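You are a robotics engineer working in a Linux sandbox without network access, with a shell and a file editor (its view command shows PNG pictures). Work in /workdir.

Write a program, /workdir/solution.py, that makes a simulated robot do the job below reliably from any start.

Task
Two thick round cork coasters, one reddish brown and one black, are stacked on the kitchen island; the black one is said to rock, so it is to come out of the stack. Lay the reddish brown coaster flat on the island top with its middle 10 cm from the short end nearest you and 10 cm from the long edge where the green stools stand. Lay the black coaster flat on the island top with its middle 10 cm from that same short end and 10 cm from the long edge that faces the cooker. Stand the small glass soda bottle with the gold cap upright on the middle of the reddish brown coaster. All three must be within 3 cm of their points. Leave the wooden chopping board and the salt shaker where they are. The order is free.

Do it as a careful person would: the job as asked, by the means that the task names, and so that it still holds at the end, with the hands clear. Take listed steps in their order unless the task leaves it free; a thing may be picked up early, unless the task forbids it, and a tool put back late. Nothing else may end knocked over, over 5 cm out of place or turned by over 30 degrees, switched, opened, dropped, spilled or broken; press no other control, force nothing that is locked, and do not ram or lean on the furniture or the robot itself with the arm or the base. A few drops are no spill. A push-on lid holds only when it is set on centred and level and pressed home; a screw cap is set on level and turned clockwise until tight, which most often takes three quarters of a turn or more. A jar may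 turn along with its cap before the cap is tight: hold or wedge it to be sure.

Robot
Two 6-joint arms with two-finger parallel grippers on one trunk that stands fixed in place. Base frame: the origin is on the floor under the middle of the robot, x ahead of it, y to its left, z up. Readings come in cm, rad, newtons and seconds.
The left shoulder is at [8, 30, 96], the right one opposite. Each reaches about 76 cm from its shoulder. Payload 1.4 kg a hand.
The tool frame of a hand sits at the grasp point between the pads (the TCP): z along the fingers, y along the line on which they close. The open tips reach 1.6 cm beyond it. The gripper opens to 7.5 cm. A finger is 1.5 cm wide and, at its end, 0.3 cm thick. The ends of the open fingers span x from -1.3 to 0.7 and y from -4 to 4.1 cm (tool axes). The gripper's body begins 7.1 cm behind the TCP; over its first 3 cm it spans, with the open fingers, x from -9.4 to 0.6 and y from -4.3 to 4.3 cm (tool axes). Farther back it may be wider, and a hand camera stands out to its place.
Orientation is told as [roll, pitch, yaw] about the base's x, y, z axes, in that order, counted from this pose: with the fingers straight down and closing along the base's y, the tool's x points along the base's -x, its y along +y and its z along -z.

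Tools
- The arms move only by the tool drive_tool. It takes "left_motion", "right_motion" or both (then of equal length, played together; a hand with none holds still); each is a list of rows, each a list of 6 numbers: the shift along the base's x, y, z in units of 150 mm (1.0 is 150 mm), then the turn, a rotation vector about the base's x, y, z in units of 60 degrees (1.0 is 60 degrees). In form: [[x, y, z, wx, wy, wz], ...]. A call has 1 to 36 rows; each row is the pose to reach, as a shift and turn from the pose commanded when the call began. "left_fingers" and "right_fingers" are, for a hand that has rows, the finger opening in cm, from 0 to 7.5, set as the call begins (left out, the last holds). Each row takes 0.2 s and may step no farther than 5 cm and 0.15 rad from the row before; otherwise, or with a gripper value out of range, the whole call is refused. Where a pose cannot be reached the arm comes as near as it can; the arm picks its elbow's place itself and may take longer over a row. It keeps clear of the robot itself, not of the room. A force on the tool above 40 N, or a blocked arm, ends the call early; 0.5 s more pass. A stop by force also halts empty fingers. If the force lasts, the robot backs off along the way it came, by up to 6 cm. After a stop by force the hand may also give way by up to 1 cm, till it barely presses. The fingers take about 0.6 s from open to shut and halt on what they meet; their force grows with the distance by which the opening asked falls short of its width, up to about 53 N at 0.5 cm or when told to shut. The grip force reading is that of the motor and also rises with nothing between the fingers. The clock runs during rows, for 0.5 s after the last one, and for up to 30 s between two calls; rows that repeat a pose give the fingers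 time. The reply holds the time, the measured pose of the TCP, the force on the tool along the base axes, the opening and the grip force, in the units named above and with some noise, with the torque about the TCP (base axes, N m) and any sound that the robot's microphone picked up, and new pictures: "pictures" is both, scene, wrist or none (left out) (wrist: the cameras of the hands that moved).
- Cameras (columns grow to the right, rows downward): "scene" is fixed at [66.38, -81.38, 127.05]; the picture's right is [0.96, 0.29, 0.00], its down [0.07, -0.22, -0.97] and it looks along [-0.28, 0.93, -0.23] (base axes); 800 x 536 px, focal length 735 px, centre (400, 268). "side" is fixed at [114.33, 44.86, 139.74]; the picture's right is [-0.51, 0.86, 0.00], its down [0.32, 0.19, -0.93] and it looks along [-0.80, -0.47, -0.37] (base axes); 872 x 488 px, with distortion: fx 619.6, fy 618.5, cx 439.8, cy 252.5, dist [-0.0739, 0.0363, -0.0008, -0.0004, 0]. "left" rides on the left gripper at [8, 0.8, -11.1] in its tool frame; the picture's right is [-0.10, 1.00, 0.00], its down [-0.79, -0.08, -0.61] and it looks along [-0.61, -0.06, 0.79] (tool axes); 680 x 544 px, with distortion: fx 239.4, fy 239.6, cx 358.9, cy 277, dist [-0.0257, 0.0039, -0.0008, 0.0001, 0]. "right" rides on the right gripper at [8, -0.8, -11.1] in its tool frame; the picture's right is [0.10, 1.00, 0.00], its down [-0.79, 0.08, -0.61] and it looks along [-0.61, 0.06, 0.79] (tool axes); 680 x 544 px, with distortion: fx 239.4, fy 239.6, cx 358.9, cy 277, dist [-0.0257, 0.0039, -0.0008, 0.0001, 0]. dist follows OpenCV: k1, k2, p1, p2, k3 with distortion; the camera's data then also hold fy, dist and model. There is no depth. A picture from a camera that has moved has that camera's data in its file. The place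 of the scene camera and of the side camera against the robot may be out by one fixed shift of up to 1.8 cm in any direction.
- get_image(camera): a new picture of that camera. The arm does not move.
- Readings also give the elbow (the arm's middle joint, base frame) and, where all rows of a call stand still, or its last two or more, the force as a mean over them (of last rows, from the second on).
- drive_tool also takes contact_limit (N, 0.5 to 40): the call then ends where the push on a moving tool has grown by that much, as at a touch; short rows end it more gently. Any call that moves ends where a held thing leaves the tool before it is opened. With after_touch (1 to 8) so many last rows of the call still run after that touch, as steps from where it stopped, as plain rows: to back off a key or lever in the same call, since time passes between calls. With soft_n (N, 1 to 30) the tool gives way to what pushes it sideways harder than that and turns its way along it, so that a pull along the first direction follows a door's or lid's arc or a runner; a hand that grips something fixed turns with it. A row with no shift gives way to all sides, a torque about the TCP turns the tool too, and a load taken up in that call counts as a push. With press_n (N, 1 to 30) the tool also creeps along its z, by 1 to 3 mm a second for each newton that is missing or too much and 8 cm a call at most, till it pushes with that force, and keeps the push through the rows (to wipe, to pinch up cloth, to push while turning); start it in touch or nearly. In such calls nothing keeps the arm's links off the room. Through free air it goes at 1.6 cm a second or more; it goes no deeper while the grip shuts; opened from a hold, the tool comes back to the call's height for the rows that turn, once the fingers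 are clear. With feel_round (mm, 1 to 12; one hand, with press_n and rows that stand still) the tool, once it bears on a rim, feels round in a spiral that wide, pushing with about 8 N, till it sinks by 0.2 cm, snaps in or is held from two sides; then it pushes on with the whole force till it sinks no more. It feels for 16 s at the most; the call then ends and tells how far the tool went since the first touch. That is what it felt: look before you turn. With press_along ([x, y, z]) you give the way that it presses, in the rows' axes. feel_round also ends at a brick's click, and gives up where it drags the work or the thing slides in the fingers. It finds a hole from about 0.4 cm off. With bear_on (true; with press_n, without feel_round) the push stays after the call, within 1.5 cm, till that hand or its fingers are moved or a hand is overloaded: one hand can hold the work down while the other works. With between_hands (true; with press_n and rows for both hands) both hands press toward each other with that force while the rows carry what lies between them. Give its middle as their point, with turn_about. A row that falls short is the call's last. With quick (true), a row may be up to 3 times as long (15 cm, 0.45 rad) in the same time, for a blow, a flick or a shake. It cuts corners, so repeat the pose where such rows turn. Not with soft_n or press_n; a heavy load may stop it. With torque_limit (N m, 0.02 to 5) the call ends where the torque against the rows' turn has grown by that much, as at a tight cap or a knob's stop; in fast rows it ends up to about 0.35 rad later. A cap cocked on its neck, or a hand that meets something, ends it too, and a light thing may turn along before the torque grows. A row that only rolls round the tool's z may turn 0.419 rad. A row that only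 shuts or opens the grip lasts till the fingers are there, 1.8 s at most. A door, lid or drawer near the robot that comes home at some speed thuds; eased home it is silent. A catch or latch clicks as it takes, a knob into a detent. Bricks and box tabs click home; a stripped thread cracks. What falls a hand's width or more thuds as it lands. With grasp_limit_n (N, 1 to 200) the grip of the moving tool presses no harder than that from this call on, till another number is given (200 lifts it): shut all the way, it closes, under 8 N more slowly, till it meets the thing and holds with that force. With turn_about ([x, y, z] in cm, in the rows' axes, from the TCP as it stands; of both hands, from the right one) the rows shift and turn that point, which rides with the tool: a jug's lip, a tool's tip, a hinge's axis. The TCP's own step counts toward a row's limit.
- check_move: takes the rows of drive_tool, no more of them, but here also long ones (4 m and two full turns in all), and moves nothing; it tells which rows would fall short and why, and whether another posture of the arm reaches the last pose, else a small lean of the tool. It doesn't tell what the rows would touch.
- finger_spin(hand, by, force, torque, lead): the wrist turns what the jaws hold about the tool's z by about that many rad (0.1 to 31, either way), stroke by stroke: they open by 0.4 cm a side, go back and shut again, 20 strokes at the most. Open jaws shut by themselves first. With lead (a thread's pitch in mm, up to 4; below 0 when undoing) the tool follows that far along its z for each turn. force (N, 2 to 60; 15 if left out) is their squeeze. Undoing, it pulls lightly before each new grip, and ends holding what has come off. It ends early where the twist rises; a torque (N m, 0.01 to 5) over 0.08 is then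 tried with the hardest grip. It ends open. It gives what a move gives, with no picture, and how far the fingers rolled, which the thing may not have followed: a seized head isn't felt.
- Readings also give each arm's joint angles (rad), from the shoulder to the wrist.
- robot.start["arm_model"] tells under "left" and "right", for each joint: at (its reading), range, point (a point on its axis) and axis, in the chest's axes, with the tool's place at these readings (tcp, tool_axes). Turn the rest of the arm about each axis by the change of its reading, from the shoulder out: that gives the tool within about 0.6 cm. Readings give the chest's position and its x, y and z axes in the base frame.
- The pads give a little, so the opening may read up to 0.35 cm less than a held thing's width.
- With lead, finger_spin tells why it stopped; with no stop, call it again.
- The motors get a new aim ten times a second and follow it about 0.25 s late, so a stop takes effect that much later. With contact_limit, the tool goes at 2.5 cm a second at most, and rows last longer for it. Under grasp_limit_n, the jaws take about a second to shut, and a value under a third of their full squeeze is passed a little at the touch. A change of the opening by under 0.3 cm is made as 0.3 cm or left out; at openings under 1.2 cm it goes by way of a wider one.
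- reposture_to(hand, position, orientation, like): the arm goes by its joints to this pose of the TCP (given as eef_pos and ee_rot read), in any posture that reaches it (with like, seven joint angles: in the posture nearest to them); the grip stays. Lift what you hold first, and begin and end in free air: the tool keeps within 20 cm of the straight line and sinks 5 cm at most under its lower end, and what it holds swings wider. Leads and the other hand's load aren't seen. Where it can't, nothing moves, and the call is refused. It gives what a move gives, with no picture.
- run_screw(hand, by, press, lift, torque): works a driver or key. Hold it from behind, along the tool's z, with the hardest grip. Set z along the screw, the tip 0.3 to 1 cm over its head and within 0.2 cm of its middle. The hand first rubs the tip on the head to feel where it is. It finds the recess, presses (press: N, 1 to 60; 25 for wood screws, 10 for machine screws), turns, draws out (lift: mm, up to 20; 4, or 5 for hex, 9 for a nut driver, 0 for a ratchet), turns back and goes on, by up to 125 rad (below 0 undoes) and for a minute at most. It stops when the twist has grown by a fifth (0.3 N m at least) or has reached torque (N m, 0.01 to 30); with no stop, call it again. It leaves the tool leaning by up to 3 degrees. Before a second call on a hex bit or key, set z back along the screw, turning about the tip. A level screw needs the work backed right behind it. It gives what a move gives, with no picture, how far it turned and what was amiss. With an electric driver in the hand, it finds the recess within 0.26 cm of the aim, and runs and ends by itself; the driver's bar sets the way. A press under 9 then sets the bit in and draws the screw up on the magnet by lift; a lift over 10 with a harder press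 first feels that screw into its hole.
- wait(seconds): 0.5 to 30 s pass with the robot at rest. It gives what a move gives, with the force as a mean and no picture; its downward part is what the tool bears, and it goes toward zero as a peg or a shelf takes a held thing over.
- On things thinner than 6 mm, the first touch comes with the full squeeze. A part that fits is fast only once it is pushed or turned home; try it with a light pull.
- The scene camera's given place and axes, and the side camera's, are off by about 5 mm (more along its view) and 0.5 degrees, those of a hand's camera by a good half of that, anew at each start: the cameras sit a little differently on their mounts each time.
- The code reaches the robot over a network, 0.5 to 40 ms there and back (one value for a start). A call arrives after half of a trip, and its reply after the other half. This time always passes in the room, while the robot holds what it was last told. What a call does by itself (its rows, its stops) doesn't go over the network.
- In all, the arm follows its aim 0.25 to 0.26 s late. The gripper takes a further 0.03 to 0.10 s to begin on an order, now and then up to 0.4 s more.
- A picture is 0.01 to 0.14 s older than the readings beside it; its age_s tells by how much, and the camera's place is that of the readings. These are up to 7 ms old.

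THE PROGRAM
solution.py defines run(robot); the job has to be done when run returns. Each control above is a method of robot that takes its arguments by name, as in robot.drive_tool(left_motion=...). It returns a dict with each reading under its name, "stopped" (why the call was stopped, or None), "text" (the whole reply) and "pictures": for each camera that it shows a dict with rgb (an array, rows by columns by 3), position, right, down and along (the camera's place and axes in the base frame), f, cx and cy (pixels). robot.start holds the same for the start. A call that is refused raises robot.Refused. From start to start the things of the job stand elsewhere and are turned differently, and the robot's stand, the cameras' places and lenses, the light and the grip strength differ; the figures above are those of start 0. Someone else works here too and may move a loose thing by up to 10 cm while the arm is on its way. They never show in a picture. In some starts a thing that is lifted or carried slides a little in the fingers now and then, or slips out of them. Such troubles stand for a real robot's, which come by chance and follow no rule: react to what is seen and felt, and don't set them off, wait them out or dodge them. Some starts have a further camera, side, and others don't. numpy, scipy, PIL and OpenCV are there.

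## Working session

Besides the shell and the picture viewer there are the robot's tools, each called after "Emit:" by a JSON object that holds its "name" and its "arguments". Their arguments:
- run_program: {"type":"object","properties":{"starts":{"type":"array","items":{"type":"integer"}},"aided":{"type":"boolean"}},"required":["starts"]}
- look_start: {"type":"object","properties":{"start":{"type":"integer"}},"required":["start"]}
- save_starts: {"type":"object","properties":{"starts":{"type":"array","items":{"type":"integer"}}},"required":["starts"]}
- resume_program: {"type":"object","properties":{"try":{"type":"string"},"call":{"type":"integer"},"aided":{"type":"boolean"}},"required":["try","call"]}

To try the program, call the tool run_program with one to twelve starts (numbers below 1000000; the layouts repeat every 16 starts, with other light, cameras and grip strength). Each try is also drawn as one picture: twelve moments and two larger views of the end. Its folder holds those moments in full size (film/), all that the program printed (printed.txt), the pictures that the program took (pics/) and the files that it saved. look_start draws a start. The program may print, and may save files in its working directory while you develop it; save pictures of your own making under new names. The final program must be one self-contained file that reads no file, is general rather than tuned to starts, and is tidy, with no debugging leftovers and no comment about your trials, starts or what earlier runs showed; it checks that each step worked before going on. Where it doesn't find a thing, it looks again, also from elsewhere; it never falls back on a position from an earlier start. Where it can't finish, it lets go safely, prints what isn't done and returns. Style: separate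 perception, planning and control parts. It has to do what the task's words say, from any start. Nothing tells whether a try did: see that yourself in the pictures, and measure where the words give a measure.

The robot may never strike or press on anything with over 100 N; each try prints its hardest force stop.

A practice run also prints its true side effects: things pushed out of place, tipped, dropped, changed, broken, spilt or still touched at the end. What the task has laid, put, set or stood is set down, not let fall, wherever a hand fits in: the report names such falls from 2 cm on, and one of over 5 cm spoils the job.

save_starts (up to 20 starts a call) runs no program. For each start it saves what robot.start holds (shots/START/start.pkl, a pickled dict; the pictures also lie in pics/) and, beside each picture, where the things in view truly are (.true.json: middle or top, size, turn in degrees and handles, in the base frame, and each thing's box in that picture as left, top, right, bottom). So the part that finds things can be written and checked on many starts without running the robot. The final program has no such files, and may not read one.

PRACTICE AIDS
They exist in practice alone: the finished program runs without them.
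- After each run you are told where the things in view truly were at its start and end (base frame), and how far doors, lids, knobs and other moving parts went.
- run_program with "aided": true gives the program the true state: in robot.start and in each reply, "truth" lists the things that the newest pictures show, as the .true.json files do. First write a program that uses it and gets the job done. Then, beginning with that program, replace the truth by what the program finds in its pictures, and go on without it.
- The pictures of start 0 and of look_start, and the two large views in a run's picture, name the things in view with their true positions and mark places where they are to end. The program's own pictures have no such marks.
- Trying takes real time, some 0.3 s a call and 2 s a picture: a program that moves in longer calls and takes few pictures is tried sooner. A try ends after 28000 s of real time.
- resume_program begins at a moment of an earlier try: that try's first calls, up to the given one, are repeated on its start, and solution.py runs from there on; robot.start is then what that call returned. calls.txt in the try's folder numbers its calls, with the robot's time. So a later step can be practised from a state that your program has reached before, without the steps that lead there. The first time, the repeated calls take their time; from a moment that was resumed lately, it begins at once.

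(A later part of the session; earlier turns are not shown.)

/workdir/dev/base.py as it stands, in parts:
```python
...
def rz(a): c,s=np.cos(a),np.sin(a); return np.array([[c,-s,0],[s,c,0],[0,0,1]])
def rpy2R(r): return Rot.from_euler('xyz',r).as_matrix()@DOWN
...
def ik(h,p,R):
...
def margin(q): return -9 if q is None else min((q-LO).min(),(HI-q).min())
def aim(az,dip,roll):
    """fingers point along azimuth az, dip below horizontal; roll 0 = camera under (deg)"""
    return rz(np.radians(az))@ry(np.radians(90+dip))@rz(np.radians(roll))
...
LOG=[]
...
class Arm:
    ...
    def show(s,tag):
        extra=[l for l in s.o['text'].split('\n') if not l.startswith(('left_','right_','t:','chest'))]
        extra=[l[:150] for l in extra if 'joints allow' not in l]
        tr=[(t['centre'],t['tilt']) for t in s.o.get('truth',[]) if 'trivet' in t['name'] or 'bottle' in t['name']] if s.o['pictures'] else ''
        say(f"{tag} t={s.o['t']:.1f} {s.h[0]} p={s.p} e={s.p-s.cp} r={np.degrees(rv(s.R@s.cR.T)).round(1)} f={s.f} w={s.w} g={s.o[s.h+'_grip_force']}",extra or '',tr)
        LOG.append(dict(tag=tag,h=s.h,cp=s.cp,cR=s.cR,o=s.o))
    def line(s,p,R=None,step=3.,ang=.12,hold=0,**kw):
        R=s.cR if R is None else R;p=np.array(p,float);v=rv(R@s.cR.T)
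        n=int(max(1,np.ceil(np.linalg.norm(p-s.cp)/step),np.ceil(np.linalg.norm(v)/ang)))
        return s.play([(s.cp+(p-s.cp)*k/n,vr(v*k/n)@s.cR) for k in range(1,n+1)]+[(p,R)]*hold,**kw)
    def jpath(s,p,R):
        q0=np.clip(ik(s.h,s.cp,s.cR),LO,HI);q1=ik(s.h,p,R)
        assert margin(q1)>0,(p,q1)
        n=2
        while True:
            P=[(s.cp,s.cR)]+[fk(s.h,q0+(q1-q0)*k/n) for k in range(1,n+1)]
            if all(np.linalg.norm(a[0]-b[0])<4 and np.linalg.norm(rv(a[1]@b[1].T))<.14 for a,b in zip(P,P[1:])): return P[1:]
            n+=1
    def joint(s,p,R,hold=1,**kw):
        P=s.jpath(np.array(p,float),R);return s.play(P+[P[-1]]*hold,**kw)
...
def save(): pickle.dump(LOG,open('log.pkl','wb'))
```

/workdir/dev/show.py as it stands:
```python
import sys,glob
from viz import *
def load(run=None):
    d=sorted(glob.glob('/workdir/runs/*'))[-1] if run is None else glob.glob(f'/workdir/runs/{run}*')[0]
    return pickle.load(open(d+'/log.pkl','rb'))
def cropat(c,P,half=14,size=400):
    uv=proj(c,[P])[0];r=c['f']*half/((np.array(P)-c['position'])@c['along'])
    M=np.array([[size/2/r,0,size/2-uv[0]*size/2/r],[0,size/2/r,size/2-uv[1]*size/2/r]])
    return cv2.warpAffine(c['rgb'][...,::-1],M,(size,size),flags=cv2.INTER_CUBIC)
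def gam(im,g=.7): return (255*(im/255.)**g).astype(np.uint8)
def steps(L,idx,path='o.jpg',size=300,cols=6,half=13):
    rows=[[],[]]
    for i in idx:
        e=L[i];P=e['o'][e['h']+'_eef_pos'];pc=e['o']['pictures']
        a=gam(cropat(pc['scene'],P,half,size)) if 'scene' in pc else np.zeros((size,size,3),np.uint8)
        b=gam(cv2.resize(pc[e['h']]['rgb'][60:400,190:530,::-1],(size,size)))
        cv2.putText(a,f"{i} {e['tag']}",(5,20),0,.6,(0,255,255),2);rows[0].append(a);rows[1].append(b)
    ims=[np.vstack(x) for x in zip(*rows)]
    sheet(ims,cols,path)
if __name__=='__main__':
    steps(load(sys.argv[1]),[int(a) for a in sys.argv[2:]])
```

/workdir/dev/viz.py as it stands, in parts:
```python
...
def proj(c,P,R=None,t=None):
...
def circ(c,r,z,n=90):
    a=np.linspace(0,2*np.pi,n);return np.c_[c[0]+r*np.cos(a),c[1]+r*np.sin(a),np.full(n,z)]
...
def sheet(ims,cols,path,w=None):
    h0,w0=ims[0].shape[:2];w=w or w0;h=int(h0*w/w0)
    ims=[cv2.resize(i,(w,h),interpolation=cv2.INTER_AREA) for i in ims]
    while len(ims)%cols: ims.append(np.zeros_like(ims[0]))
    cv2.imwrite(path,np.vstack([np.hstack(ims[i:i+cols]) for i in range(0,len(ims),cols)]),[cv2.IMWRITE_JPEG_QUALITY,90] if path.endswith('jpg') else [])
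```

View /workdir/dev/o.jpg

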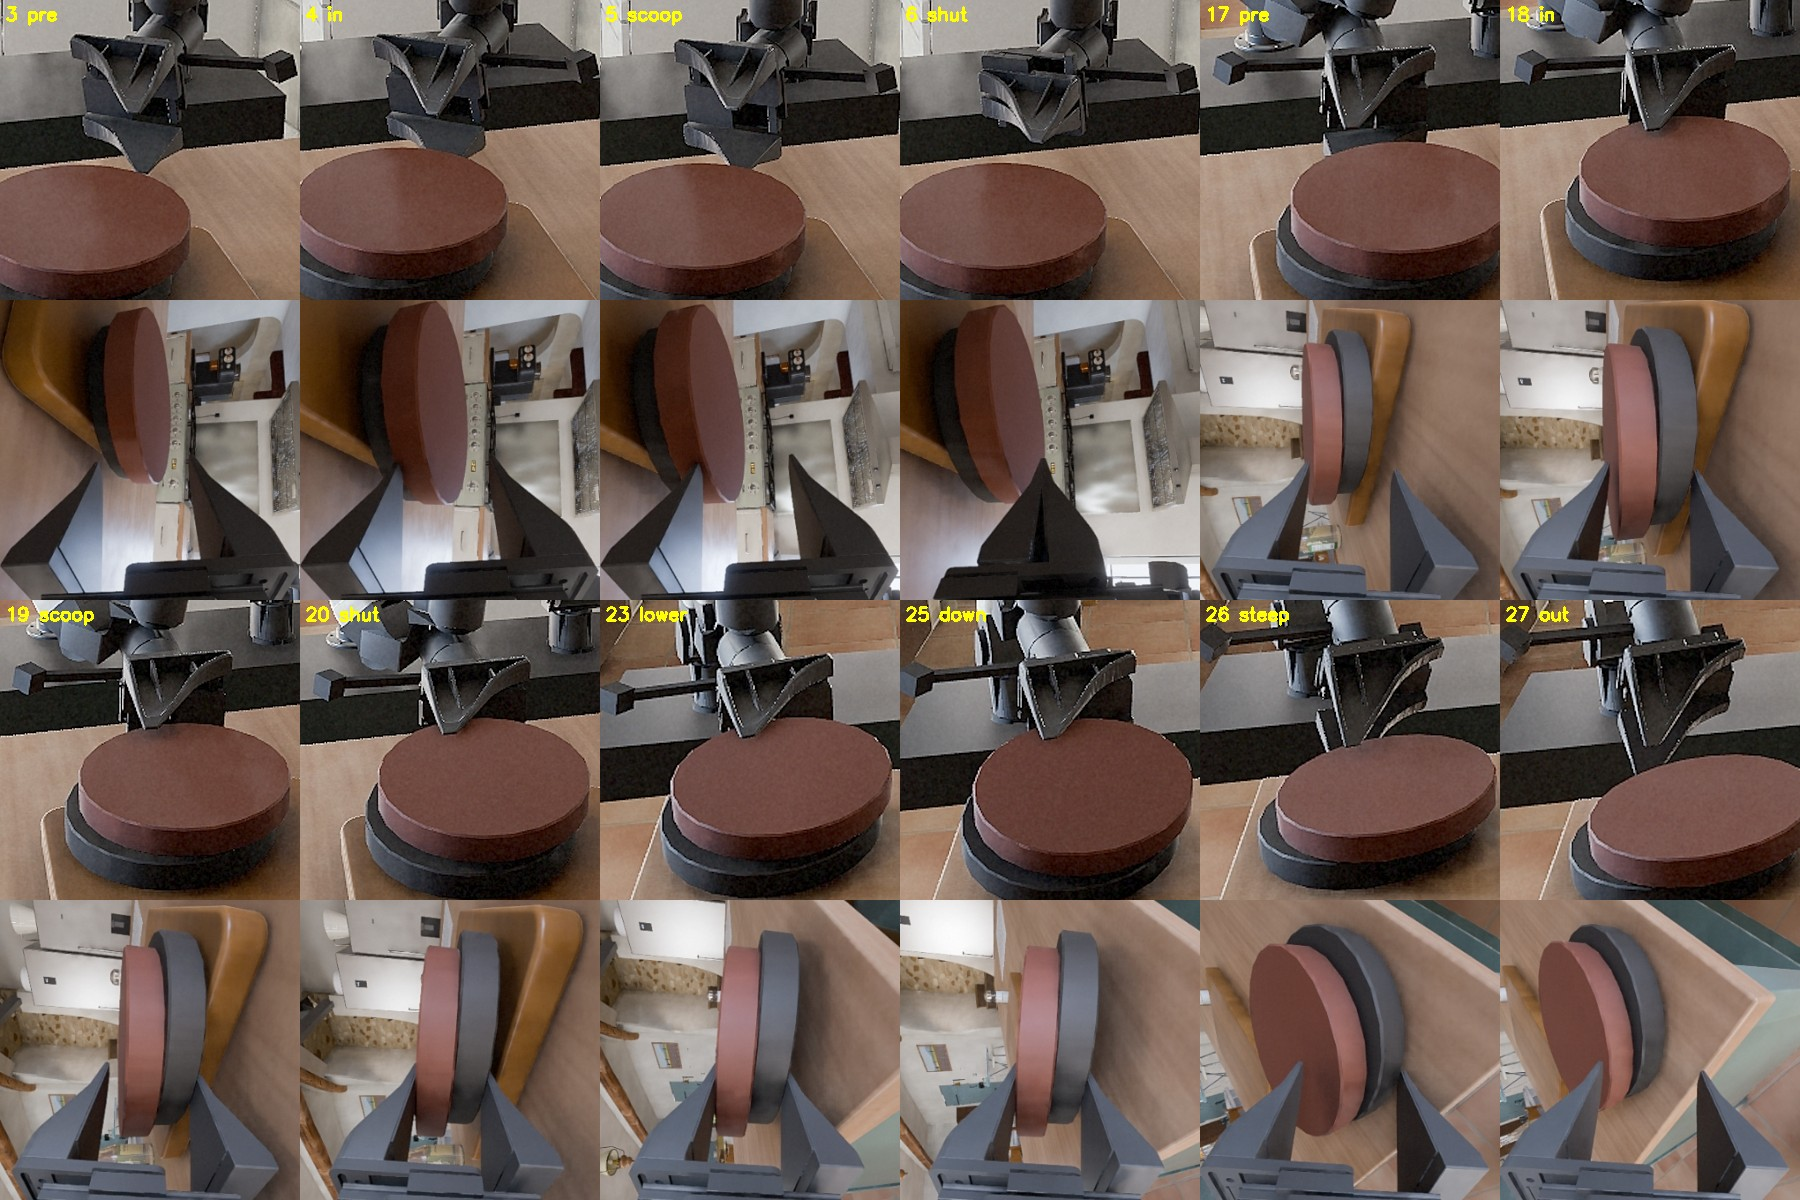

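Emit:
{"name": "save_starts", "arguments": {"starts": [16,17,18,19,20,21,22,23,24,25,26,27,28,29,30,31]}}

```text
shots/16: start.pkl, pics/000_scene.true.json, pics/000_right.true.json, pics/000_left.true.json, pics/000_side.true.json
shots/17: start.pkl, pics/000_scene.true.json, pics/000_right.true.json, pics/000_left.true.json, pics/000_side.true.json
shots/18: start.pkl, pics/000_scene.true.json, pics/000_right.true.json, pics/000_left.true.json, pics/000_side.true.json
shots/19: start.pkl, pics/000_scene.true.json, pics/000_right.true.json, pics/000_left.true.json, pics/000_side.true.json
shots/20: start.pkl, pics/000_scene.true.json, pics/000_right.true.json, pics/000_left.true.json, pics/000_side.true.json
shots/21: start.pkl, pics/000_scene.true.json, pics/000_right.true.json, pics/000_left.true.json, pics/000_side.true.json
shots/22: start.pkl, pics/000_scene.true.json, pics/000_right.true.json, pics/000_left.true.json, pics/000_side.true.json
shots/23: start.pkl, pics/000_scene.true.json, pics/000_right.true.json, pics/000_left.true.json, pics/000_side.true.json
shots/24: start.pkl, pics/000_scene.true.json, pics/000_right.true.json, pics/000_left.true.json, pics/000_side.true.json
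shots/25: start.pkl, pics/000_scene.true.json, pics/000_right.true.json, pics/000_left.true.json, pics/000_side.true.json
shots/26: start.pkl, pics/000_scene.true.json, pics/000_right.true.json, pics/000_left.true.json, pics/000_side.true.json
shots/27: start.pkl, pics/000_scene.true.json, pics/000_right.true.json, pics/000_left.true.json, pics/000_side.true.json
shots/28: start.pkl, pics/000_scene.true.json, pics/000_right.true.json, pics/000_left.true.json, pics/000_side.true.json
shots/29: start.pkl, pics/000_scene.true.json, pics/000_right.true.json, pics/000_left.true.json, pics/000_side.true.json
shots/30: start.pkl, pics/000_scene.true.json, pics/000_right.true.json, pics/000_left.true.json, pics/000_side.true.json
shots/31: start.pkl, pics/000_scene.true.json, pics/000_right.true.json, pics/000_left.true.json, pics/000_side.true.json
```

```bash
cd /workdir; cat > dev/x4.py <<'EOF'
def run(robot):
    L=Arm(robot,'left');R=Arm(robot,'right')
    try:
        for A,s in ((L,1),(R,-1)):
            A.line([A.cp[0],A.cp[1],max(102,A.cp[2])],tag='up')
            A.joint([33,25*s,117],aim(-20*s,52,0),tag='survey',hold=3,pictures='wrist')
        LOG.append(dict(tag='fixed',h='left',o=robot.get_image(camera='scene')))
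        LOG.append(dict(tag='fixed',h='left',o=robot.get_image(camera='side')))
        rng=np.random.default_rng(int(robot.start['pictures']['scene']['rgb'].sum()))
        for A,s in ((L,1),(R,-1)):
            n=0
            while n<5:
                p=np.array([rng.uniform(32,62),s*rng.uniform(0,35),rng.uniform(114,120)])
                az=-s*rng.uniform(-5,45);dip=rng.uniform(10,60);roll=rng.choice([-90,0,90])
                if roll==0 and dip<35: p[2]=120
                if margin(ik(A.h,p,aim(az,dip,roll)))<.1: continue
                P=A.jpath(p,aim(az,dip,roll))
                if min(x[0][2] for x in P)<113: continue
                A.joint(p,aim(az,dip,roll),tag=f'cal {az:.0f} {dip:.0f} {roll}',hold=3,pictures='wrist');n+=1
            A.joint([33,30*s,117],aim(0,52,0),tag='back')
    finally: save()
EOF
cat dev/base.py dev/x4.py > solution.py; python3 -c "
import sys;sys.path.insert(0,'dev')
from base import *
print(ik('left',[33,25,117],aim(-20,52,0)),ik('left',[33,30,117],aim(0,52,0)))"
```

```text
[ 0.13 -0.17  1.26  1.4   1.44 -0.17] [-0.   -0.2   1.28  1.39  1.57 -0.  ]
```

Emit:
{"name": "run_program", "arguments": {"starts": [0,1,3,5,6,7,8,9,11,13], "aided": true}}

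```text
start 0: the program ran to its end; ended at 46 s after 18 calls; force stops 0; side effects: none; picture: runs/006_start0/film.png
truly, at the start (base frame, cm): cork trivet middle [46.0, -5.7, 96.4], turned -180.0 degrees; island top top [101.0, -5.5, 90.0], turned 0.0 degrees; cork trivet middle [47.0, -7.4, 94.0], turned -180.0 degrees; amber soda bottle middle [74.5, 13.6, 98.2], turned -2.0 degrees; chopping board middle [57.5, -5.7, 91.4], turned 180.0 degrees; right stool seat middle [65.9, 20.8, 74.7], slid to 13.5 (shut 0.0, open 14.0)
truly, at the end (base frame, cm): cork trivet middle [46.0, -5.7, 96.4], turned -180.0 degrees; island top top [101.0, -5.5, 90.0], turned 0.0 degrees; cork trivet middle [47.0, -7.4, 94.0], turned -180.0 degrees; amber soda bottle middle [74.5, 13.6, 98.2], turned -2.0 degrees; chopping board middle [57.5, -5.7, 91.4], turned 180.0 degrees
truly, parts that move: right stool seat slides from 0 (shut) to 140 (open) mm: 135 at the start, 135 to 135 on the way, 135 at the end

start 1: the program ran to its end; ended at 47 s after 18 calls; force stops 0; side effects: none; picture: runs/006_start1/film.png
truly, at the start (base frame, cm): cork trivet middle [57.6, -0.7, 96.4], turned -180.0 degrees; island top top [101.0, -0.5, 90.0], turned 0.0 degrees; cork trivet middle [58.6, -2.4, 94.0], turned -180.0 degrees; amber soda bottle middle [78.1, 28.8, 98.2], turned -12.0 degrees; right stool seat middle [65.9, 25.8, 74.7], slid to 13.5 (shut 0.0, open 14.0)
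truly, at the end (base frame, cm): cork trivet middle [57.6, -0.7, 96.4], turned -180.0 degrees; island top top [101.0, -0.5, 90.0], turned 0.0 degrees; cork trivet middle [58.6, -2.4, 94.0], turned -180.0 degrees; amber soda bottle middle [78.1, 28.8, 98.2], turned -12.0 degrees
truly, parts that move: right stool seat slides from 0 (shut) to 140 (open) mm: 135 at the start, 135 to 135 on the way, 135 at the end

start 3: the program ran to its end; ended at 43 s after 18 calls; force stops 0; side effects: none; picture: runs/006_start3/film.png
truly, at the start (base frame, cm): cork trivet middle [51.4, -5.7, 96.4], turned -180.0 degrees; island top top [106.0, -5.5, 90.0], turned 0.0 degrees; cork trivet middle [52.4, -7.4, 94.0], turned -180.0 degrees; amber soda bottle middle [66.3, 16.9, 98.2], turned 168.0 degrees; chopping board middle [62.9, -5.7, 91.4], turned 180.0 degrees; right stool seat middle [70.9, 20.8, 74.7], slid to 13.5 (shut 0.0, open 14.0)
truly, at the end (base frame, cm): cork trivet middle [51.4, -5.7, 96.4], turned -180.0 degrees; island top top [106.0, -5.5, 90.0], turned 0.0 degrees; cork trivet middle [52.4, -7.4, 94.0], turned -180.0 degrees; amber soda bottle middle [66.3, 16.9, 98.2], turned 168.0 degrees
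truly, parts that move: right stool seat slides from 0 (shut) to 140 (open) mm: 135 at the start, 135 to 135 on the way, 135 at the end

start 5: the program ran to its end; ended at 47 s after 18 calls; force stops 0; side effects: none; picture: runs/006_start5/film.png
truly, at the start (base frame, cm): cork trivet middle [58.6, -5.7, 96.4], turned -180.0 degrees; cork trivet middle [59.6, -7.4, 94.0], turned -180.0 degrees; amber soda bottle middle [74.2, 22.4, 98.2], turned 84.0 degrees; right stool seat middle [65.9, 20.8, 74.7], slid to 13.5 (shut 0.0, open 14.0)
truly, at the end (base frame, cm): cork trivet middle [58.6, -5.7, 96.4], turned -180.0 degrees; island top top [101.0, -5.5, 90.0], turned 0.0 degrees; cork trivet middle [59.6, -7.4, 94.0], turned -180.0 degrees; amber soda bottle middle [74.2, 22.4, 98.2], turned 84.0 degrees
truly, parts that move: right stool seat slides from 0 (shut) to 140 (open) mm: 135 at the start, 135 to 135 on the way, 135 at the end

start 6: the program ran to its end; ended at 54 s after 18 calls; force stops 0; side effects: none; picture: runs/006_start6/film.png
truly, at the start (base frame, cm): cork trivet middle [49.5, 2.4, 96.4], turned -180.0 degrees; island top top [101.0, -0.5, 90.0], turned 0.0 degrees; cork trivet middle [50.5, 0.7, 94.0], turned -180.0 degrees; amber soda bottle middle [72.9, 25.5, 98.2], turned 47.0 degrees; right stool seat middle [65.9, 25.8, 74.7], slid to 13.5 (shut 0.0, open 14.0); chopping board middle [61.0, 2.4, 91.4], turned 180.0 degrees
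truly, at the end (base frame, cm): cork trivet middle [49.5, 2.4, 96.4], turned -180.0 degrees; island top top [101.0, -0.5, 90.0], turned 0.0 degrees; cork trivet middle [50.5, 0.7, 94.0], turned -180.0 degrees; amber soda bottle middle [72.9, 25.5, 98.2], turned 47.0 degrees
truly, parts that move: right stool seat slides from 0 (shut) to 140 (open) mm: 135 at the start, 135 to 135 on the way, 135 at the end

start 7: the program ran to its end; ended at 51 s after 18 calls; force stops 0; side effects: none; picture: runs/006_start7/film.png
truly, at the start (base frame, cm): cork trivet middle [45.7, 4.3, 96.4], turned -180.0 degrees; island top top [101.0, 4.5, 90.0], turned 0.0 degrees; cork trivet middle [46.7, 2.6, 94.0], turned 180.0 degrees; amber soda bottle middle [69.2, 33.8, 98.2], turned -118.0 degrees; chopping board middle [57.2, 4.3, 91.4], turned 180.0 degrees; right stool seat middle [65.9, 30.8, 74.7], slid to 13.5 (shut 0.0, open 14.0)
truly, at the end (base frame, cm): cork trivet middle [45.7, 4.3, 96.4], turned -180.0 degrees; island top top [101.0, 4.5, 90.0], turned 0.0 degrees; cork trivet middle [46.7, 2.6, 94.0], turned 180.0 degrees; amber soda bottle middle [69.2, 33.8, 98.2], turned -118.0 degrees; chopping board middle [57.2, 4.3, 91.4], turned 180.0 degrees
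truly, parts that move: right stool seat slides from 0 (shut) to 140 (open) mm: 135 at the start, 135 to 135 on the way, 135 at the end

start 8: the program ran to its end; ended at 41 s after 18 calls; force stops 0; side effects: none; picture: runs/006_start8/film.png
truly, at the start (base frame, cm): cork trivet middle [58.3, -0.7, 96.4], turned -180.0 degrees; island top top [96.0, -0.5, 90.0], turned 0.0 degrees; cork trivet middle [59.3, -2.4, 94.0], turned 180.0 degrees; amber soda bottle middle [76.9, 27.2, 98.2], turned 172.0 degrees; right stool seat middle [60.9, 25.8, 74.7], slid to 13.5 (shut 0.0, open 14.0)
truly, at the end (base frame, cm): cork trivet middle [58.3, -0.7, 96.4], turned -180.0 degrees; island top top [96.0, -0.5, 90.0], turned 0.0 degrees; cork trivet middle [59.3, -2.4, 94.0], turned 180.0 degrees; amber soda bottle middle [76.9, 27.2, 98.2], turned 172.0 degrees
truly, parts that move: right stool seat slides from 0 (shut) to 140 (open) mm: 135 at the start, 135 to 135 on the way, 135 at the end

start 9: the program ran to its end; ended at 49 s after 18 calls; force stops 0; side effects: none; picture: runs/006_start9/film.png
truly, at the start (base frame, cm): cork trivet middle [53.1, 9.3, 96.4], turned -180.0 degrees; island top top [101.0, 9.5, 90.0], turned 0.0 degrees; cork trivet middle [54.1, 7.6, 94.0], turned 180.0 degrees; amber soda bottle middle [76.6, 31.0, 98.2], turned 60.0 degrees; right stool seat middle [65.9, 35.8, 74.7], slid to 13.5 (shut 0.0, open 14.0); chopping board middle [64.6, 9.3, 91.4], turned 180.0 degrees
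truly, at the end (base frame, cm): cork trivet middle [53.1, 9.3, 96.4], turned -180.0 degrees; island top top [101.0, 9.5, 90.0], turned 0.0 degrees; cork trivet middle [54.1, 7.6, 94.0], turned 180.0 degrees; amber soda bottle middle [76.6, 31.0, 98.2], turned 60.0 degrees
truly, parts that move: right stool seat slides from 0 (shut) to 140 (open) mm: 135 at the start, 135 to 135 on the way, 135 at the end

start 11: the program ran to its end; ended at 48 s after 18 calls; force stops 0; side effects: none; picture: runs/006_start11/film.png
truly, at the start (base frame, cm): cork trivet middle [44.9, -0.7, 96.4], turned -180.0 degrees; island top top [101.0, -0.5, 90.0], turned 0.0 degrees; cork trivet middle [45.9, -2.4, 94.0], turned -180.0 degrees; amber soda bottle middle [65.3, 26.0, 98.2], turned -147.0 degrees; right stool seat middle [65.9, 25.8, 74.7], slid to 13.5 (shut 0.0, open 14.0); chopping board middle [56.4, -0.7, 91.4], turned -180.0 degrees
truly, at the end (base frame, cm): cork trivet middle [44.9, -0.7, 96.4], turned -180.0 degrees; island top top [101.0, -0.5, 90.0], turned 0.0 degrees; cork trivet middle [45.9, -2.4, 94.0], turned -180.0 degrees; amber soda bottle middle [65.3, 26.0, 98.2], turned -147.0 degrees
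truly, parts that move: right stool seat slides from 0 (shut) to 140 (open) mm: 135 at the start, 135 to 135 on the way, 135 at the end

start 13: the program ran to its end; ended at 53 s after 18 calls; force stops 0; side effects: none; picture: runs/006_start13/film.png
truly, at the start (base frame, cm): cork trivet middle [62.3, -2.3, 96.4], turned -135.0 degrees; island top top [93.0, 28.6, 90.0], turned 45.0 degrees; cork trivet middle [64.3, -2.8, 94.0], turned -135.0 degrees; amber soda bottle middle [52.2, 31.7, 98.2], turned -47.0 degrees; right stool seat middle [49.5, 22.4, 74.7], slid to 13.5 (shut 0.0, open 14.0); right stool lever middle [40.1, 17.1, 66.0], turned to -0.0 degrees (shut 0.0, open 14.0)
truly, at the end (base frame, cm): cork trivet middle [62.3, -2.3, 96.4], turned -135.0 degrees; island top top [93.0, 28.6, 90.0], turned 45.0 degrees; cork trivet middle [64.3, -2.8, 94.0], turned -135.0 degrees; amber soda bottle middle [52.2, 31.7, 98.2], turned -47.0 degrees
truly, parts that move: right stool seat slides from 0 (shut) to 140 (open) mm: 135 at the start, 135 to 135 on the way, 135 at the end; right stool lever turns from 0 (shut) to 14 (open) degrees: -0 at the start, -0 to -0 on the way, -0 at the end
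```

```bash
cd /workdir/dev; cat > truthlib.py <<'EOF'
import json,numpy as np,pickle,glob
from base import rz
def truth(s):
    """true layout of a start: island near-edge middle & yaw, board, red, black, bottle"""
    T={}
    for k in (s%16,s%16+16):
        for f in glob.glob(f'/workdir/shots/{k}/pics/*.true.json'):
            for t in json.load(open(f))['things']:
                n=t['name']
                if 'trivet' in n: T['red' if t['centre'][2]>95 else 'black']=np.array(t['centre'][:2])
                if 'bottle' in n: T['bottle']=np.array(t['centre'][:2])
                if 'island' in n:
                    y=np.radians(t['yaw']);T['island']=np.r_[np.array(t['top'][:2])+rz(y)[:2,:2]@[-63,-.2],y]
    T.setdefault('island',np.array([38,-5.7,0.]))
    y=T['island'][2];T['board']=np.r_[T['red']+rz(y)[:2,:2]@[11.5,0],y]
    return T
def start(s): return pickle.load(open(f'/workdir/shots/{s}/start.pkl','rb'))
EOF
python3 -c "
from viz import *
ims=[]
for s in (1,8,13):
    L=pickle.load(open(f'../runs/006_start{s}/log.pkl','rb'))
    ims+=[L[1]['o']['pictures']['left']['rgb'][::-1,::-1,::-1],L[3]['o']['pictures']['right']['rgb'][::-1,::-1,::-1]]
ims=[ims[i][130:] for i in (0,2,4,1,3,5)]
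sheet(ims,3,'o.jpg')
from truthlib import *
for s in range(16):
    a=start(s);b=start(s+16)
    print(s,[np.abs(a['pictures'][c]['position']-b['pictures'][c]['position']).max().round(1) if c in b['pictures'] else None for c in ('scene','side')],[ (b['pictures'][c]['rgb'].shape[:2],b['pictures'][c]['f']) for c in b['pictures']], np.abs(np.array(a['left_eef_pos'])-b['left_eef_pos']).max().round(1), [t['centre'] for t in json.load(open(f'../shots/{s+16}/pics/000_scene.true.json'))['things'] if 'bottle' in t['name']]) if s%4==1 else None
"
```

```text
1 [np.float64(75.9), np.float64(88.7)] [((536, 800), 736.3), ((544, 680), 239.4), ((544, 680), 239.4), ((488, 872), 619.6)] 0.0 [[78.1, 28.8, 98.2]]
5 [np.float64(39.1), np.float64(84.1)] [((536, 800), 736.3), ((544, 680), 239.4), ((544, 680), 239.4), ((488, 872), 619.6)] 0.3 [[74.2, 22.4, 98.2]]
9 [np.float64(51.9), np.float64(145.0)] [((536, 800), 736.3), ((544, 680), 239.4), ((544, 680), 239.4), ((488, 872), 619.6)] 0.1 [[76.6, 31.0, 98.2]]
13 [np.float64(34.9), np.float64(69.4)] [((536, 800), 736.3), ((544, 680), 239.4), ((544, 680), 239.4), ((488, 872), 573.5)] 0.0 [[52.2, 31.7, 98.2]]
```

View /workdir/dev/o.jpg

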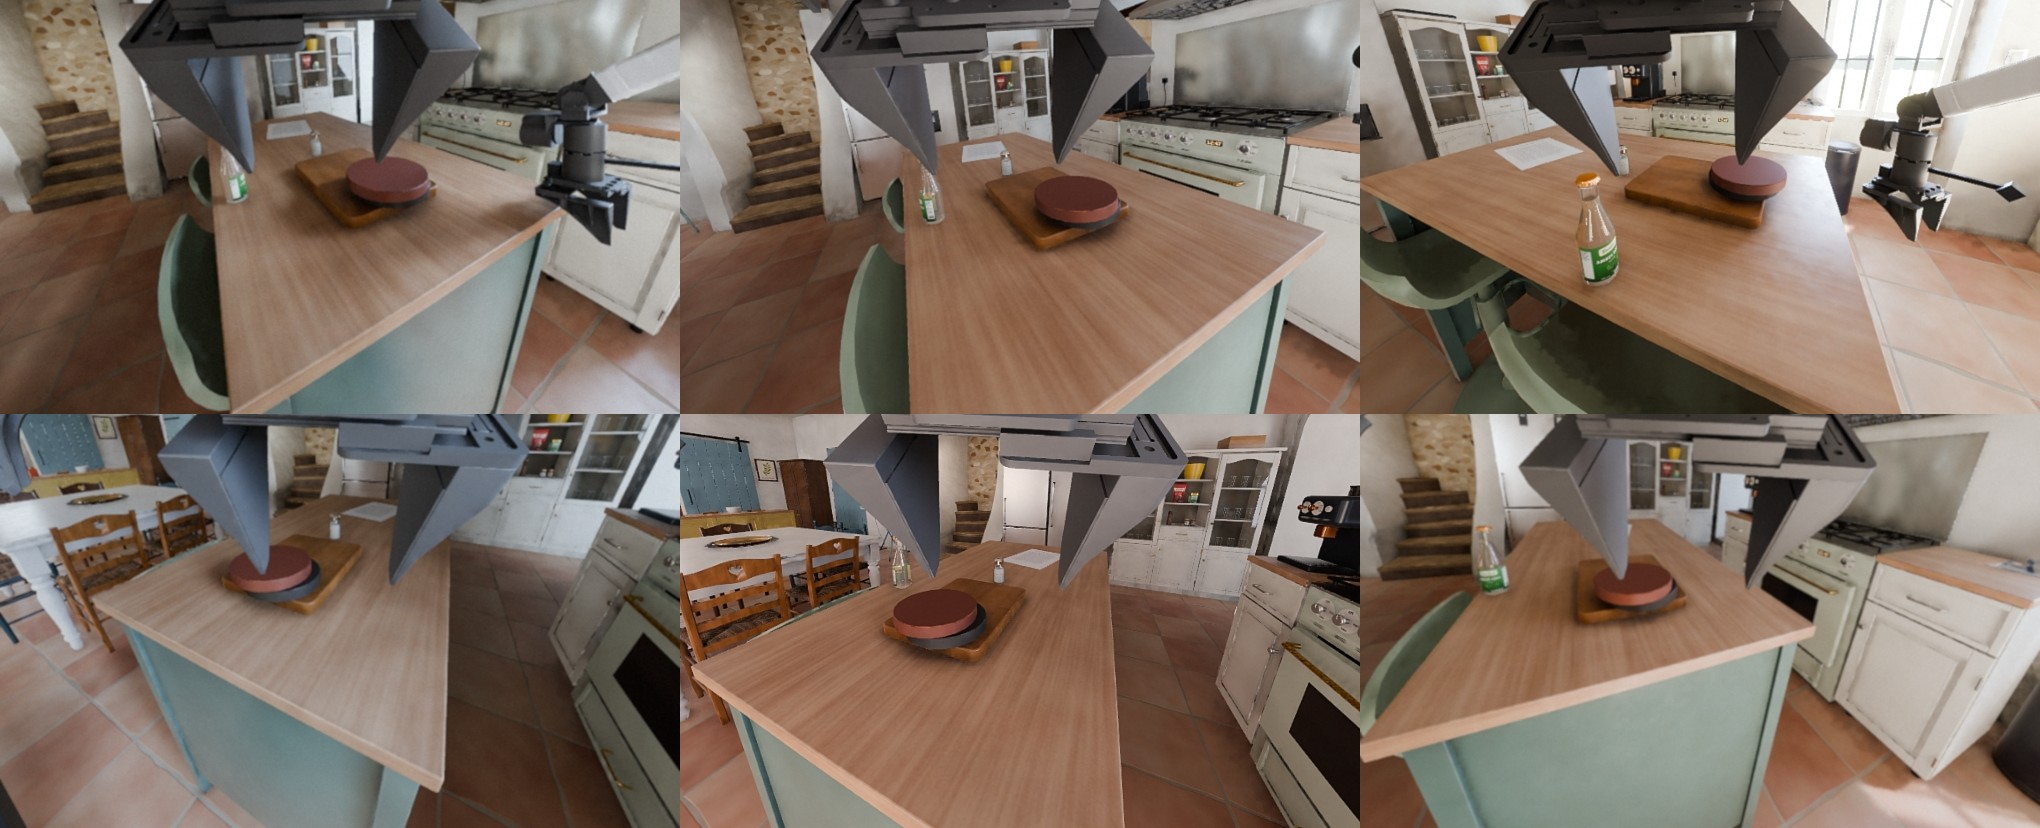

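```bash
cd /workdir/dev; python3 -c "
from viz import *
from truthlib import *
import itertools
S={k:[] for k in ('redtop','redside','blackside','board','table','cap')}
for s in range(32):
    d=start(s);T=truth(s)
    for cn in ('scene','side'):
        c=d['pictures'].get(cn)
        if c is None: continue
        im=cv2.GaussianBlur(c['rgb'].astype(np.float32),(0,0),1)
        F=np.log(im+8);L=F.mean(2);a=F[...,0]-F[...,1];b=F[...,1]-F[...,2];F=np.dstack([L,a,b])
        def at(P):
            uv=proj(c,P);ok=np.isfinite(uv).all(1)&(uv[:,0]>0)&(uv[:,1]>0)&(uv[:,0]<im.shape[1]-1)&(uv[:,1]<im.shape[0]-1)
            uv=uv[ok].round().astype(int);return F[uv[:,1],uv[:,0]]
        R2=rz(T['island'][2])[:2,:2]
        for k,P in (('redtop',circ(T['red'],2.5,97.6)),('board',circ(T['board'][:2]+R2@[7,0],3,92.8)),('table',circ(T['red']+R2@[12,-22],3,90))):
            v=at(P)
            if len(v)>20: S[k].append(np.median(v,0))
        uv=proj(c,[np.r_[T['bottle'],106]])[0]
        if np.isfinite(uv).all() and 20<uv[0]<im.shape[1]-20 and 20<uv[1]<im.shape[0]-20:
            u,v=uv.astype(int);W=F[v-20:v+20,u-20:u+20].reshape(-1,3);sc=W[:,2]+W[:,0]*.7;S['cap'].append(np.median(W[np.argsort(-sc)[:60]],0))
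for k,v in S.items():
    if v:
        v=np.array(v);v=np.c_[v,v[:,1]-v[:,2]];print(k,len(v));print(np.percentile(v,[0,5,50,95,100],axis=0).T)
ims=[]
for c in (pickle.load(open('../runs/006_start1/log.pkl','rb'))[3]['o']['pictures']['right'],start(3)['pictures']['scene'],pickle.load(open('../runs/004_start12/log.pkl','rb'))[3]['o']['pictures']['left']):
    im=cv2.GaussianBlur(c['rgb'].astype(np.float32),(0,0),.8);F=np.log(im+8);a=F[...,0]-F[...,1];b=F[...,1]-F[...,2]
    g=lambda x,lo,hi:cv2.applyColorMap((np.clip((x-lo)/(hi-lo),0,1)*255).astype(np.uint8),cv2.COLORMAP_TURBO)
    ims+=[cv2.resize(i,(560,420)) for i in (c['rgb'][...,::-1],g(a-.7*b,-.3,.6),g(b,-.2,1.3))]
sheet(ims,3,'o.jpg',520)
"
```

```text
redtop 64
[[ 3.66  3.88  4.12  4.78  5.1 ]
 [-0.12  0.07  0.54  0.68  0.7 ]
 [-0.22 -0.12  0.12  0.27  0.36]
 [ 0.1   0.2   0.38  0.48  0.5 ]]
board 62
[[ 3.81  3.92  4.23  4.61  4.74]
 [ 0.14  0.22  0.42  0.5   0.53]
 [-0.03  0.11  0.49  0.71  0.75]
 [-0.26 -0.2  -0.05  0.11  0.21]]
table 50
[[ 4.45  4.59  4.82  5.16  5.17]
 [-0.08  0.06  0.24  0.31  0.32]
 [-0.08 -0.01  0.17  0.25  0.28]
 [-0.01  0.    0.06  0.11  0.14]]
cap 64
[[ 3.63  3.75  4.05  4.87  5.46]
 [ 0.1   0.3   0.56  0.63  0.65]
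 [ 0.05  0.43  1.89  2.4   2.53]
 [-2.01 -1.88 -1.34 -0.11  0.05]]
```

View /workdir/dev/o.jpg

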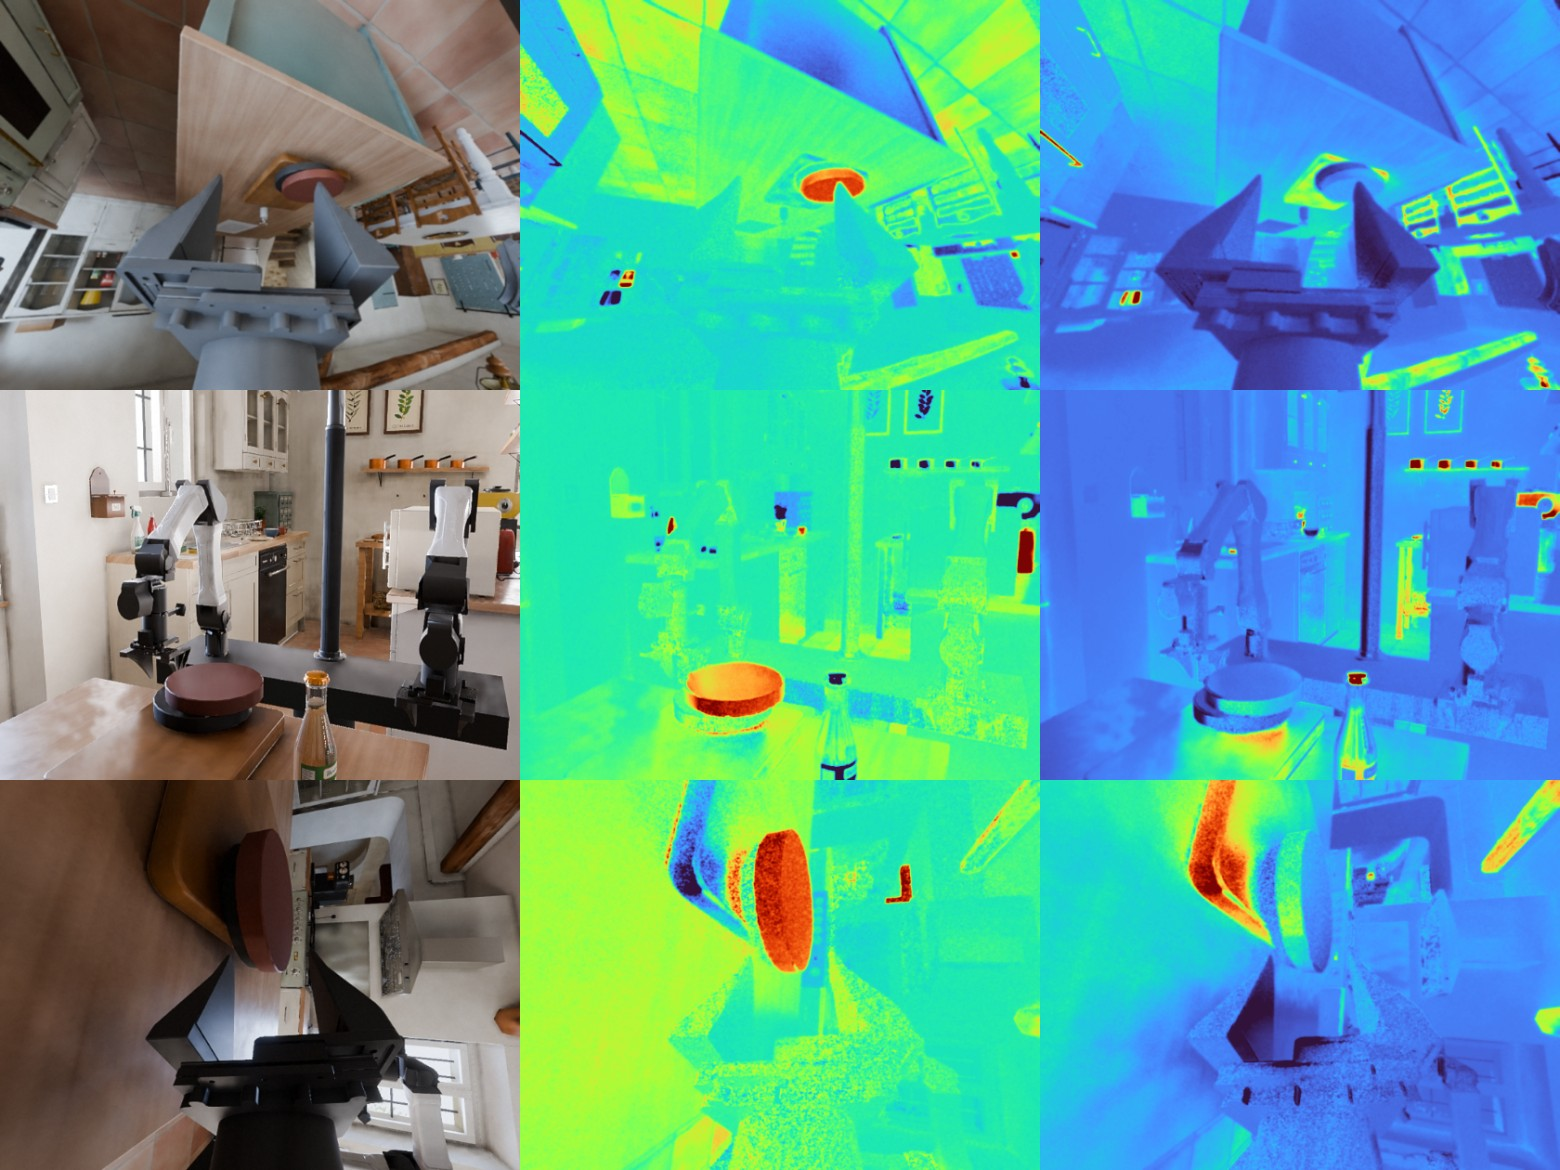

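```bash
cd /workdir/dev; python3 -c "
from show import *
from truthlib import *
def toolcam(o,h):
    c=o['pictures'][h];p=np.array(o[h+'_eef_pos']);R=rpy2R(o[h+'_ee_rot'])
    return np.array([c['right'],c['down'],c['along']])@R, R.T@(c['position']-p)
for s in (0,1,2,3):
    for h in ('left','right'):
        R,t=toolcam(start(s),h);print(s,h,t,np.round(R[2],3),np.round(R[0],3))
L=load('004')
def grid(im,x0,y0,k):
    for x in range((x0//20+1)*20,x0+im.shape[1]//k,20): cv2.line(im,((x-x0)*k,0),((x-x0)*k,8),(0,255,255));cv2.putText(im,str(x),((x-x0)*k-12,20),0,.35,(0,255,255))
    for y in range((y0//20+1)*20,y0+im.shape[0]//k,20): cv2.line(im,(0,(y-y0)*k),(8,(y-y0)*k),(0,255,255));cv2.putText(im,str(y),(10,(y-y0)*k+4),0,.35,(0,255,255))
    return im
ims=[]
for e in (L[12],L[8]):
    o=e['o'];c=o['pictures']['left'];R,t=toolcam(o,'left');w=o['left_width']
    im=gam(cv2.resize(c['rgb'][220:480,190:550,::-1],None,fx=3,fy=3,interpolation=cv2.INTER_CUBIC),.55)
    for s in (1,-1):
        P=np.array([[.6,0,1.6],[.7,0,-4.4],[.7,2.8,-4.4],[.7,2.8,-5.2],[.7,0,-5.2]])*[1,s,1]+[0,s*w/2,0]
        for u in proj(c,P,R,t): cv2.circle(im,tuple((((u+.5)-[190,220])*3).astype(int)),3,(0,0,255),1)
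    ims.append(grid(im,190,220,3));print(w)
cv2.imwrite('o.jpg',np.hstack([ims[0],ims[1][:,250:850]]))
"
```

```text
0 left [  7.94   0.84 -11.11] [-0.61 -0.06  0.79] [-0.1   0.99 -0.  ]
0 right [  8.11  -0.83 -11.13] [-0.61  0.06  0.79] [0.1  0.99 0.  ]
1 left [  7.92   0.78 -11.08] [-0.61 -0.06  0.79] [-0.1   0.99 -0.  ]
1 right [  8.19  -0.8  -11.09] [-0.61  0.06  0.79] [ 0.1   0.99 -0.  ]
2 left [  7.96   0.77 -11.12] [-0.61 -0.06  0.79] [-0.1   0.99  0.  ]
2 right [  8.18  -0.75 -11.1 ] [-0.61  0.06  0.79] [0.1  0.99 0.  ]
3 left [  8.     0.9  -11.07] [-0.61 -0.06  0.79] [-0.1   0.99  0.  ]
3 right [  7.97  -0.95 -11.07] [-0.61  0.06  0.79] [0.1  0.99 0.  ]
6.99
0.0
```

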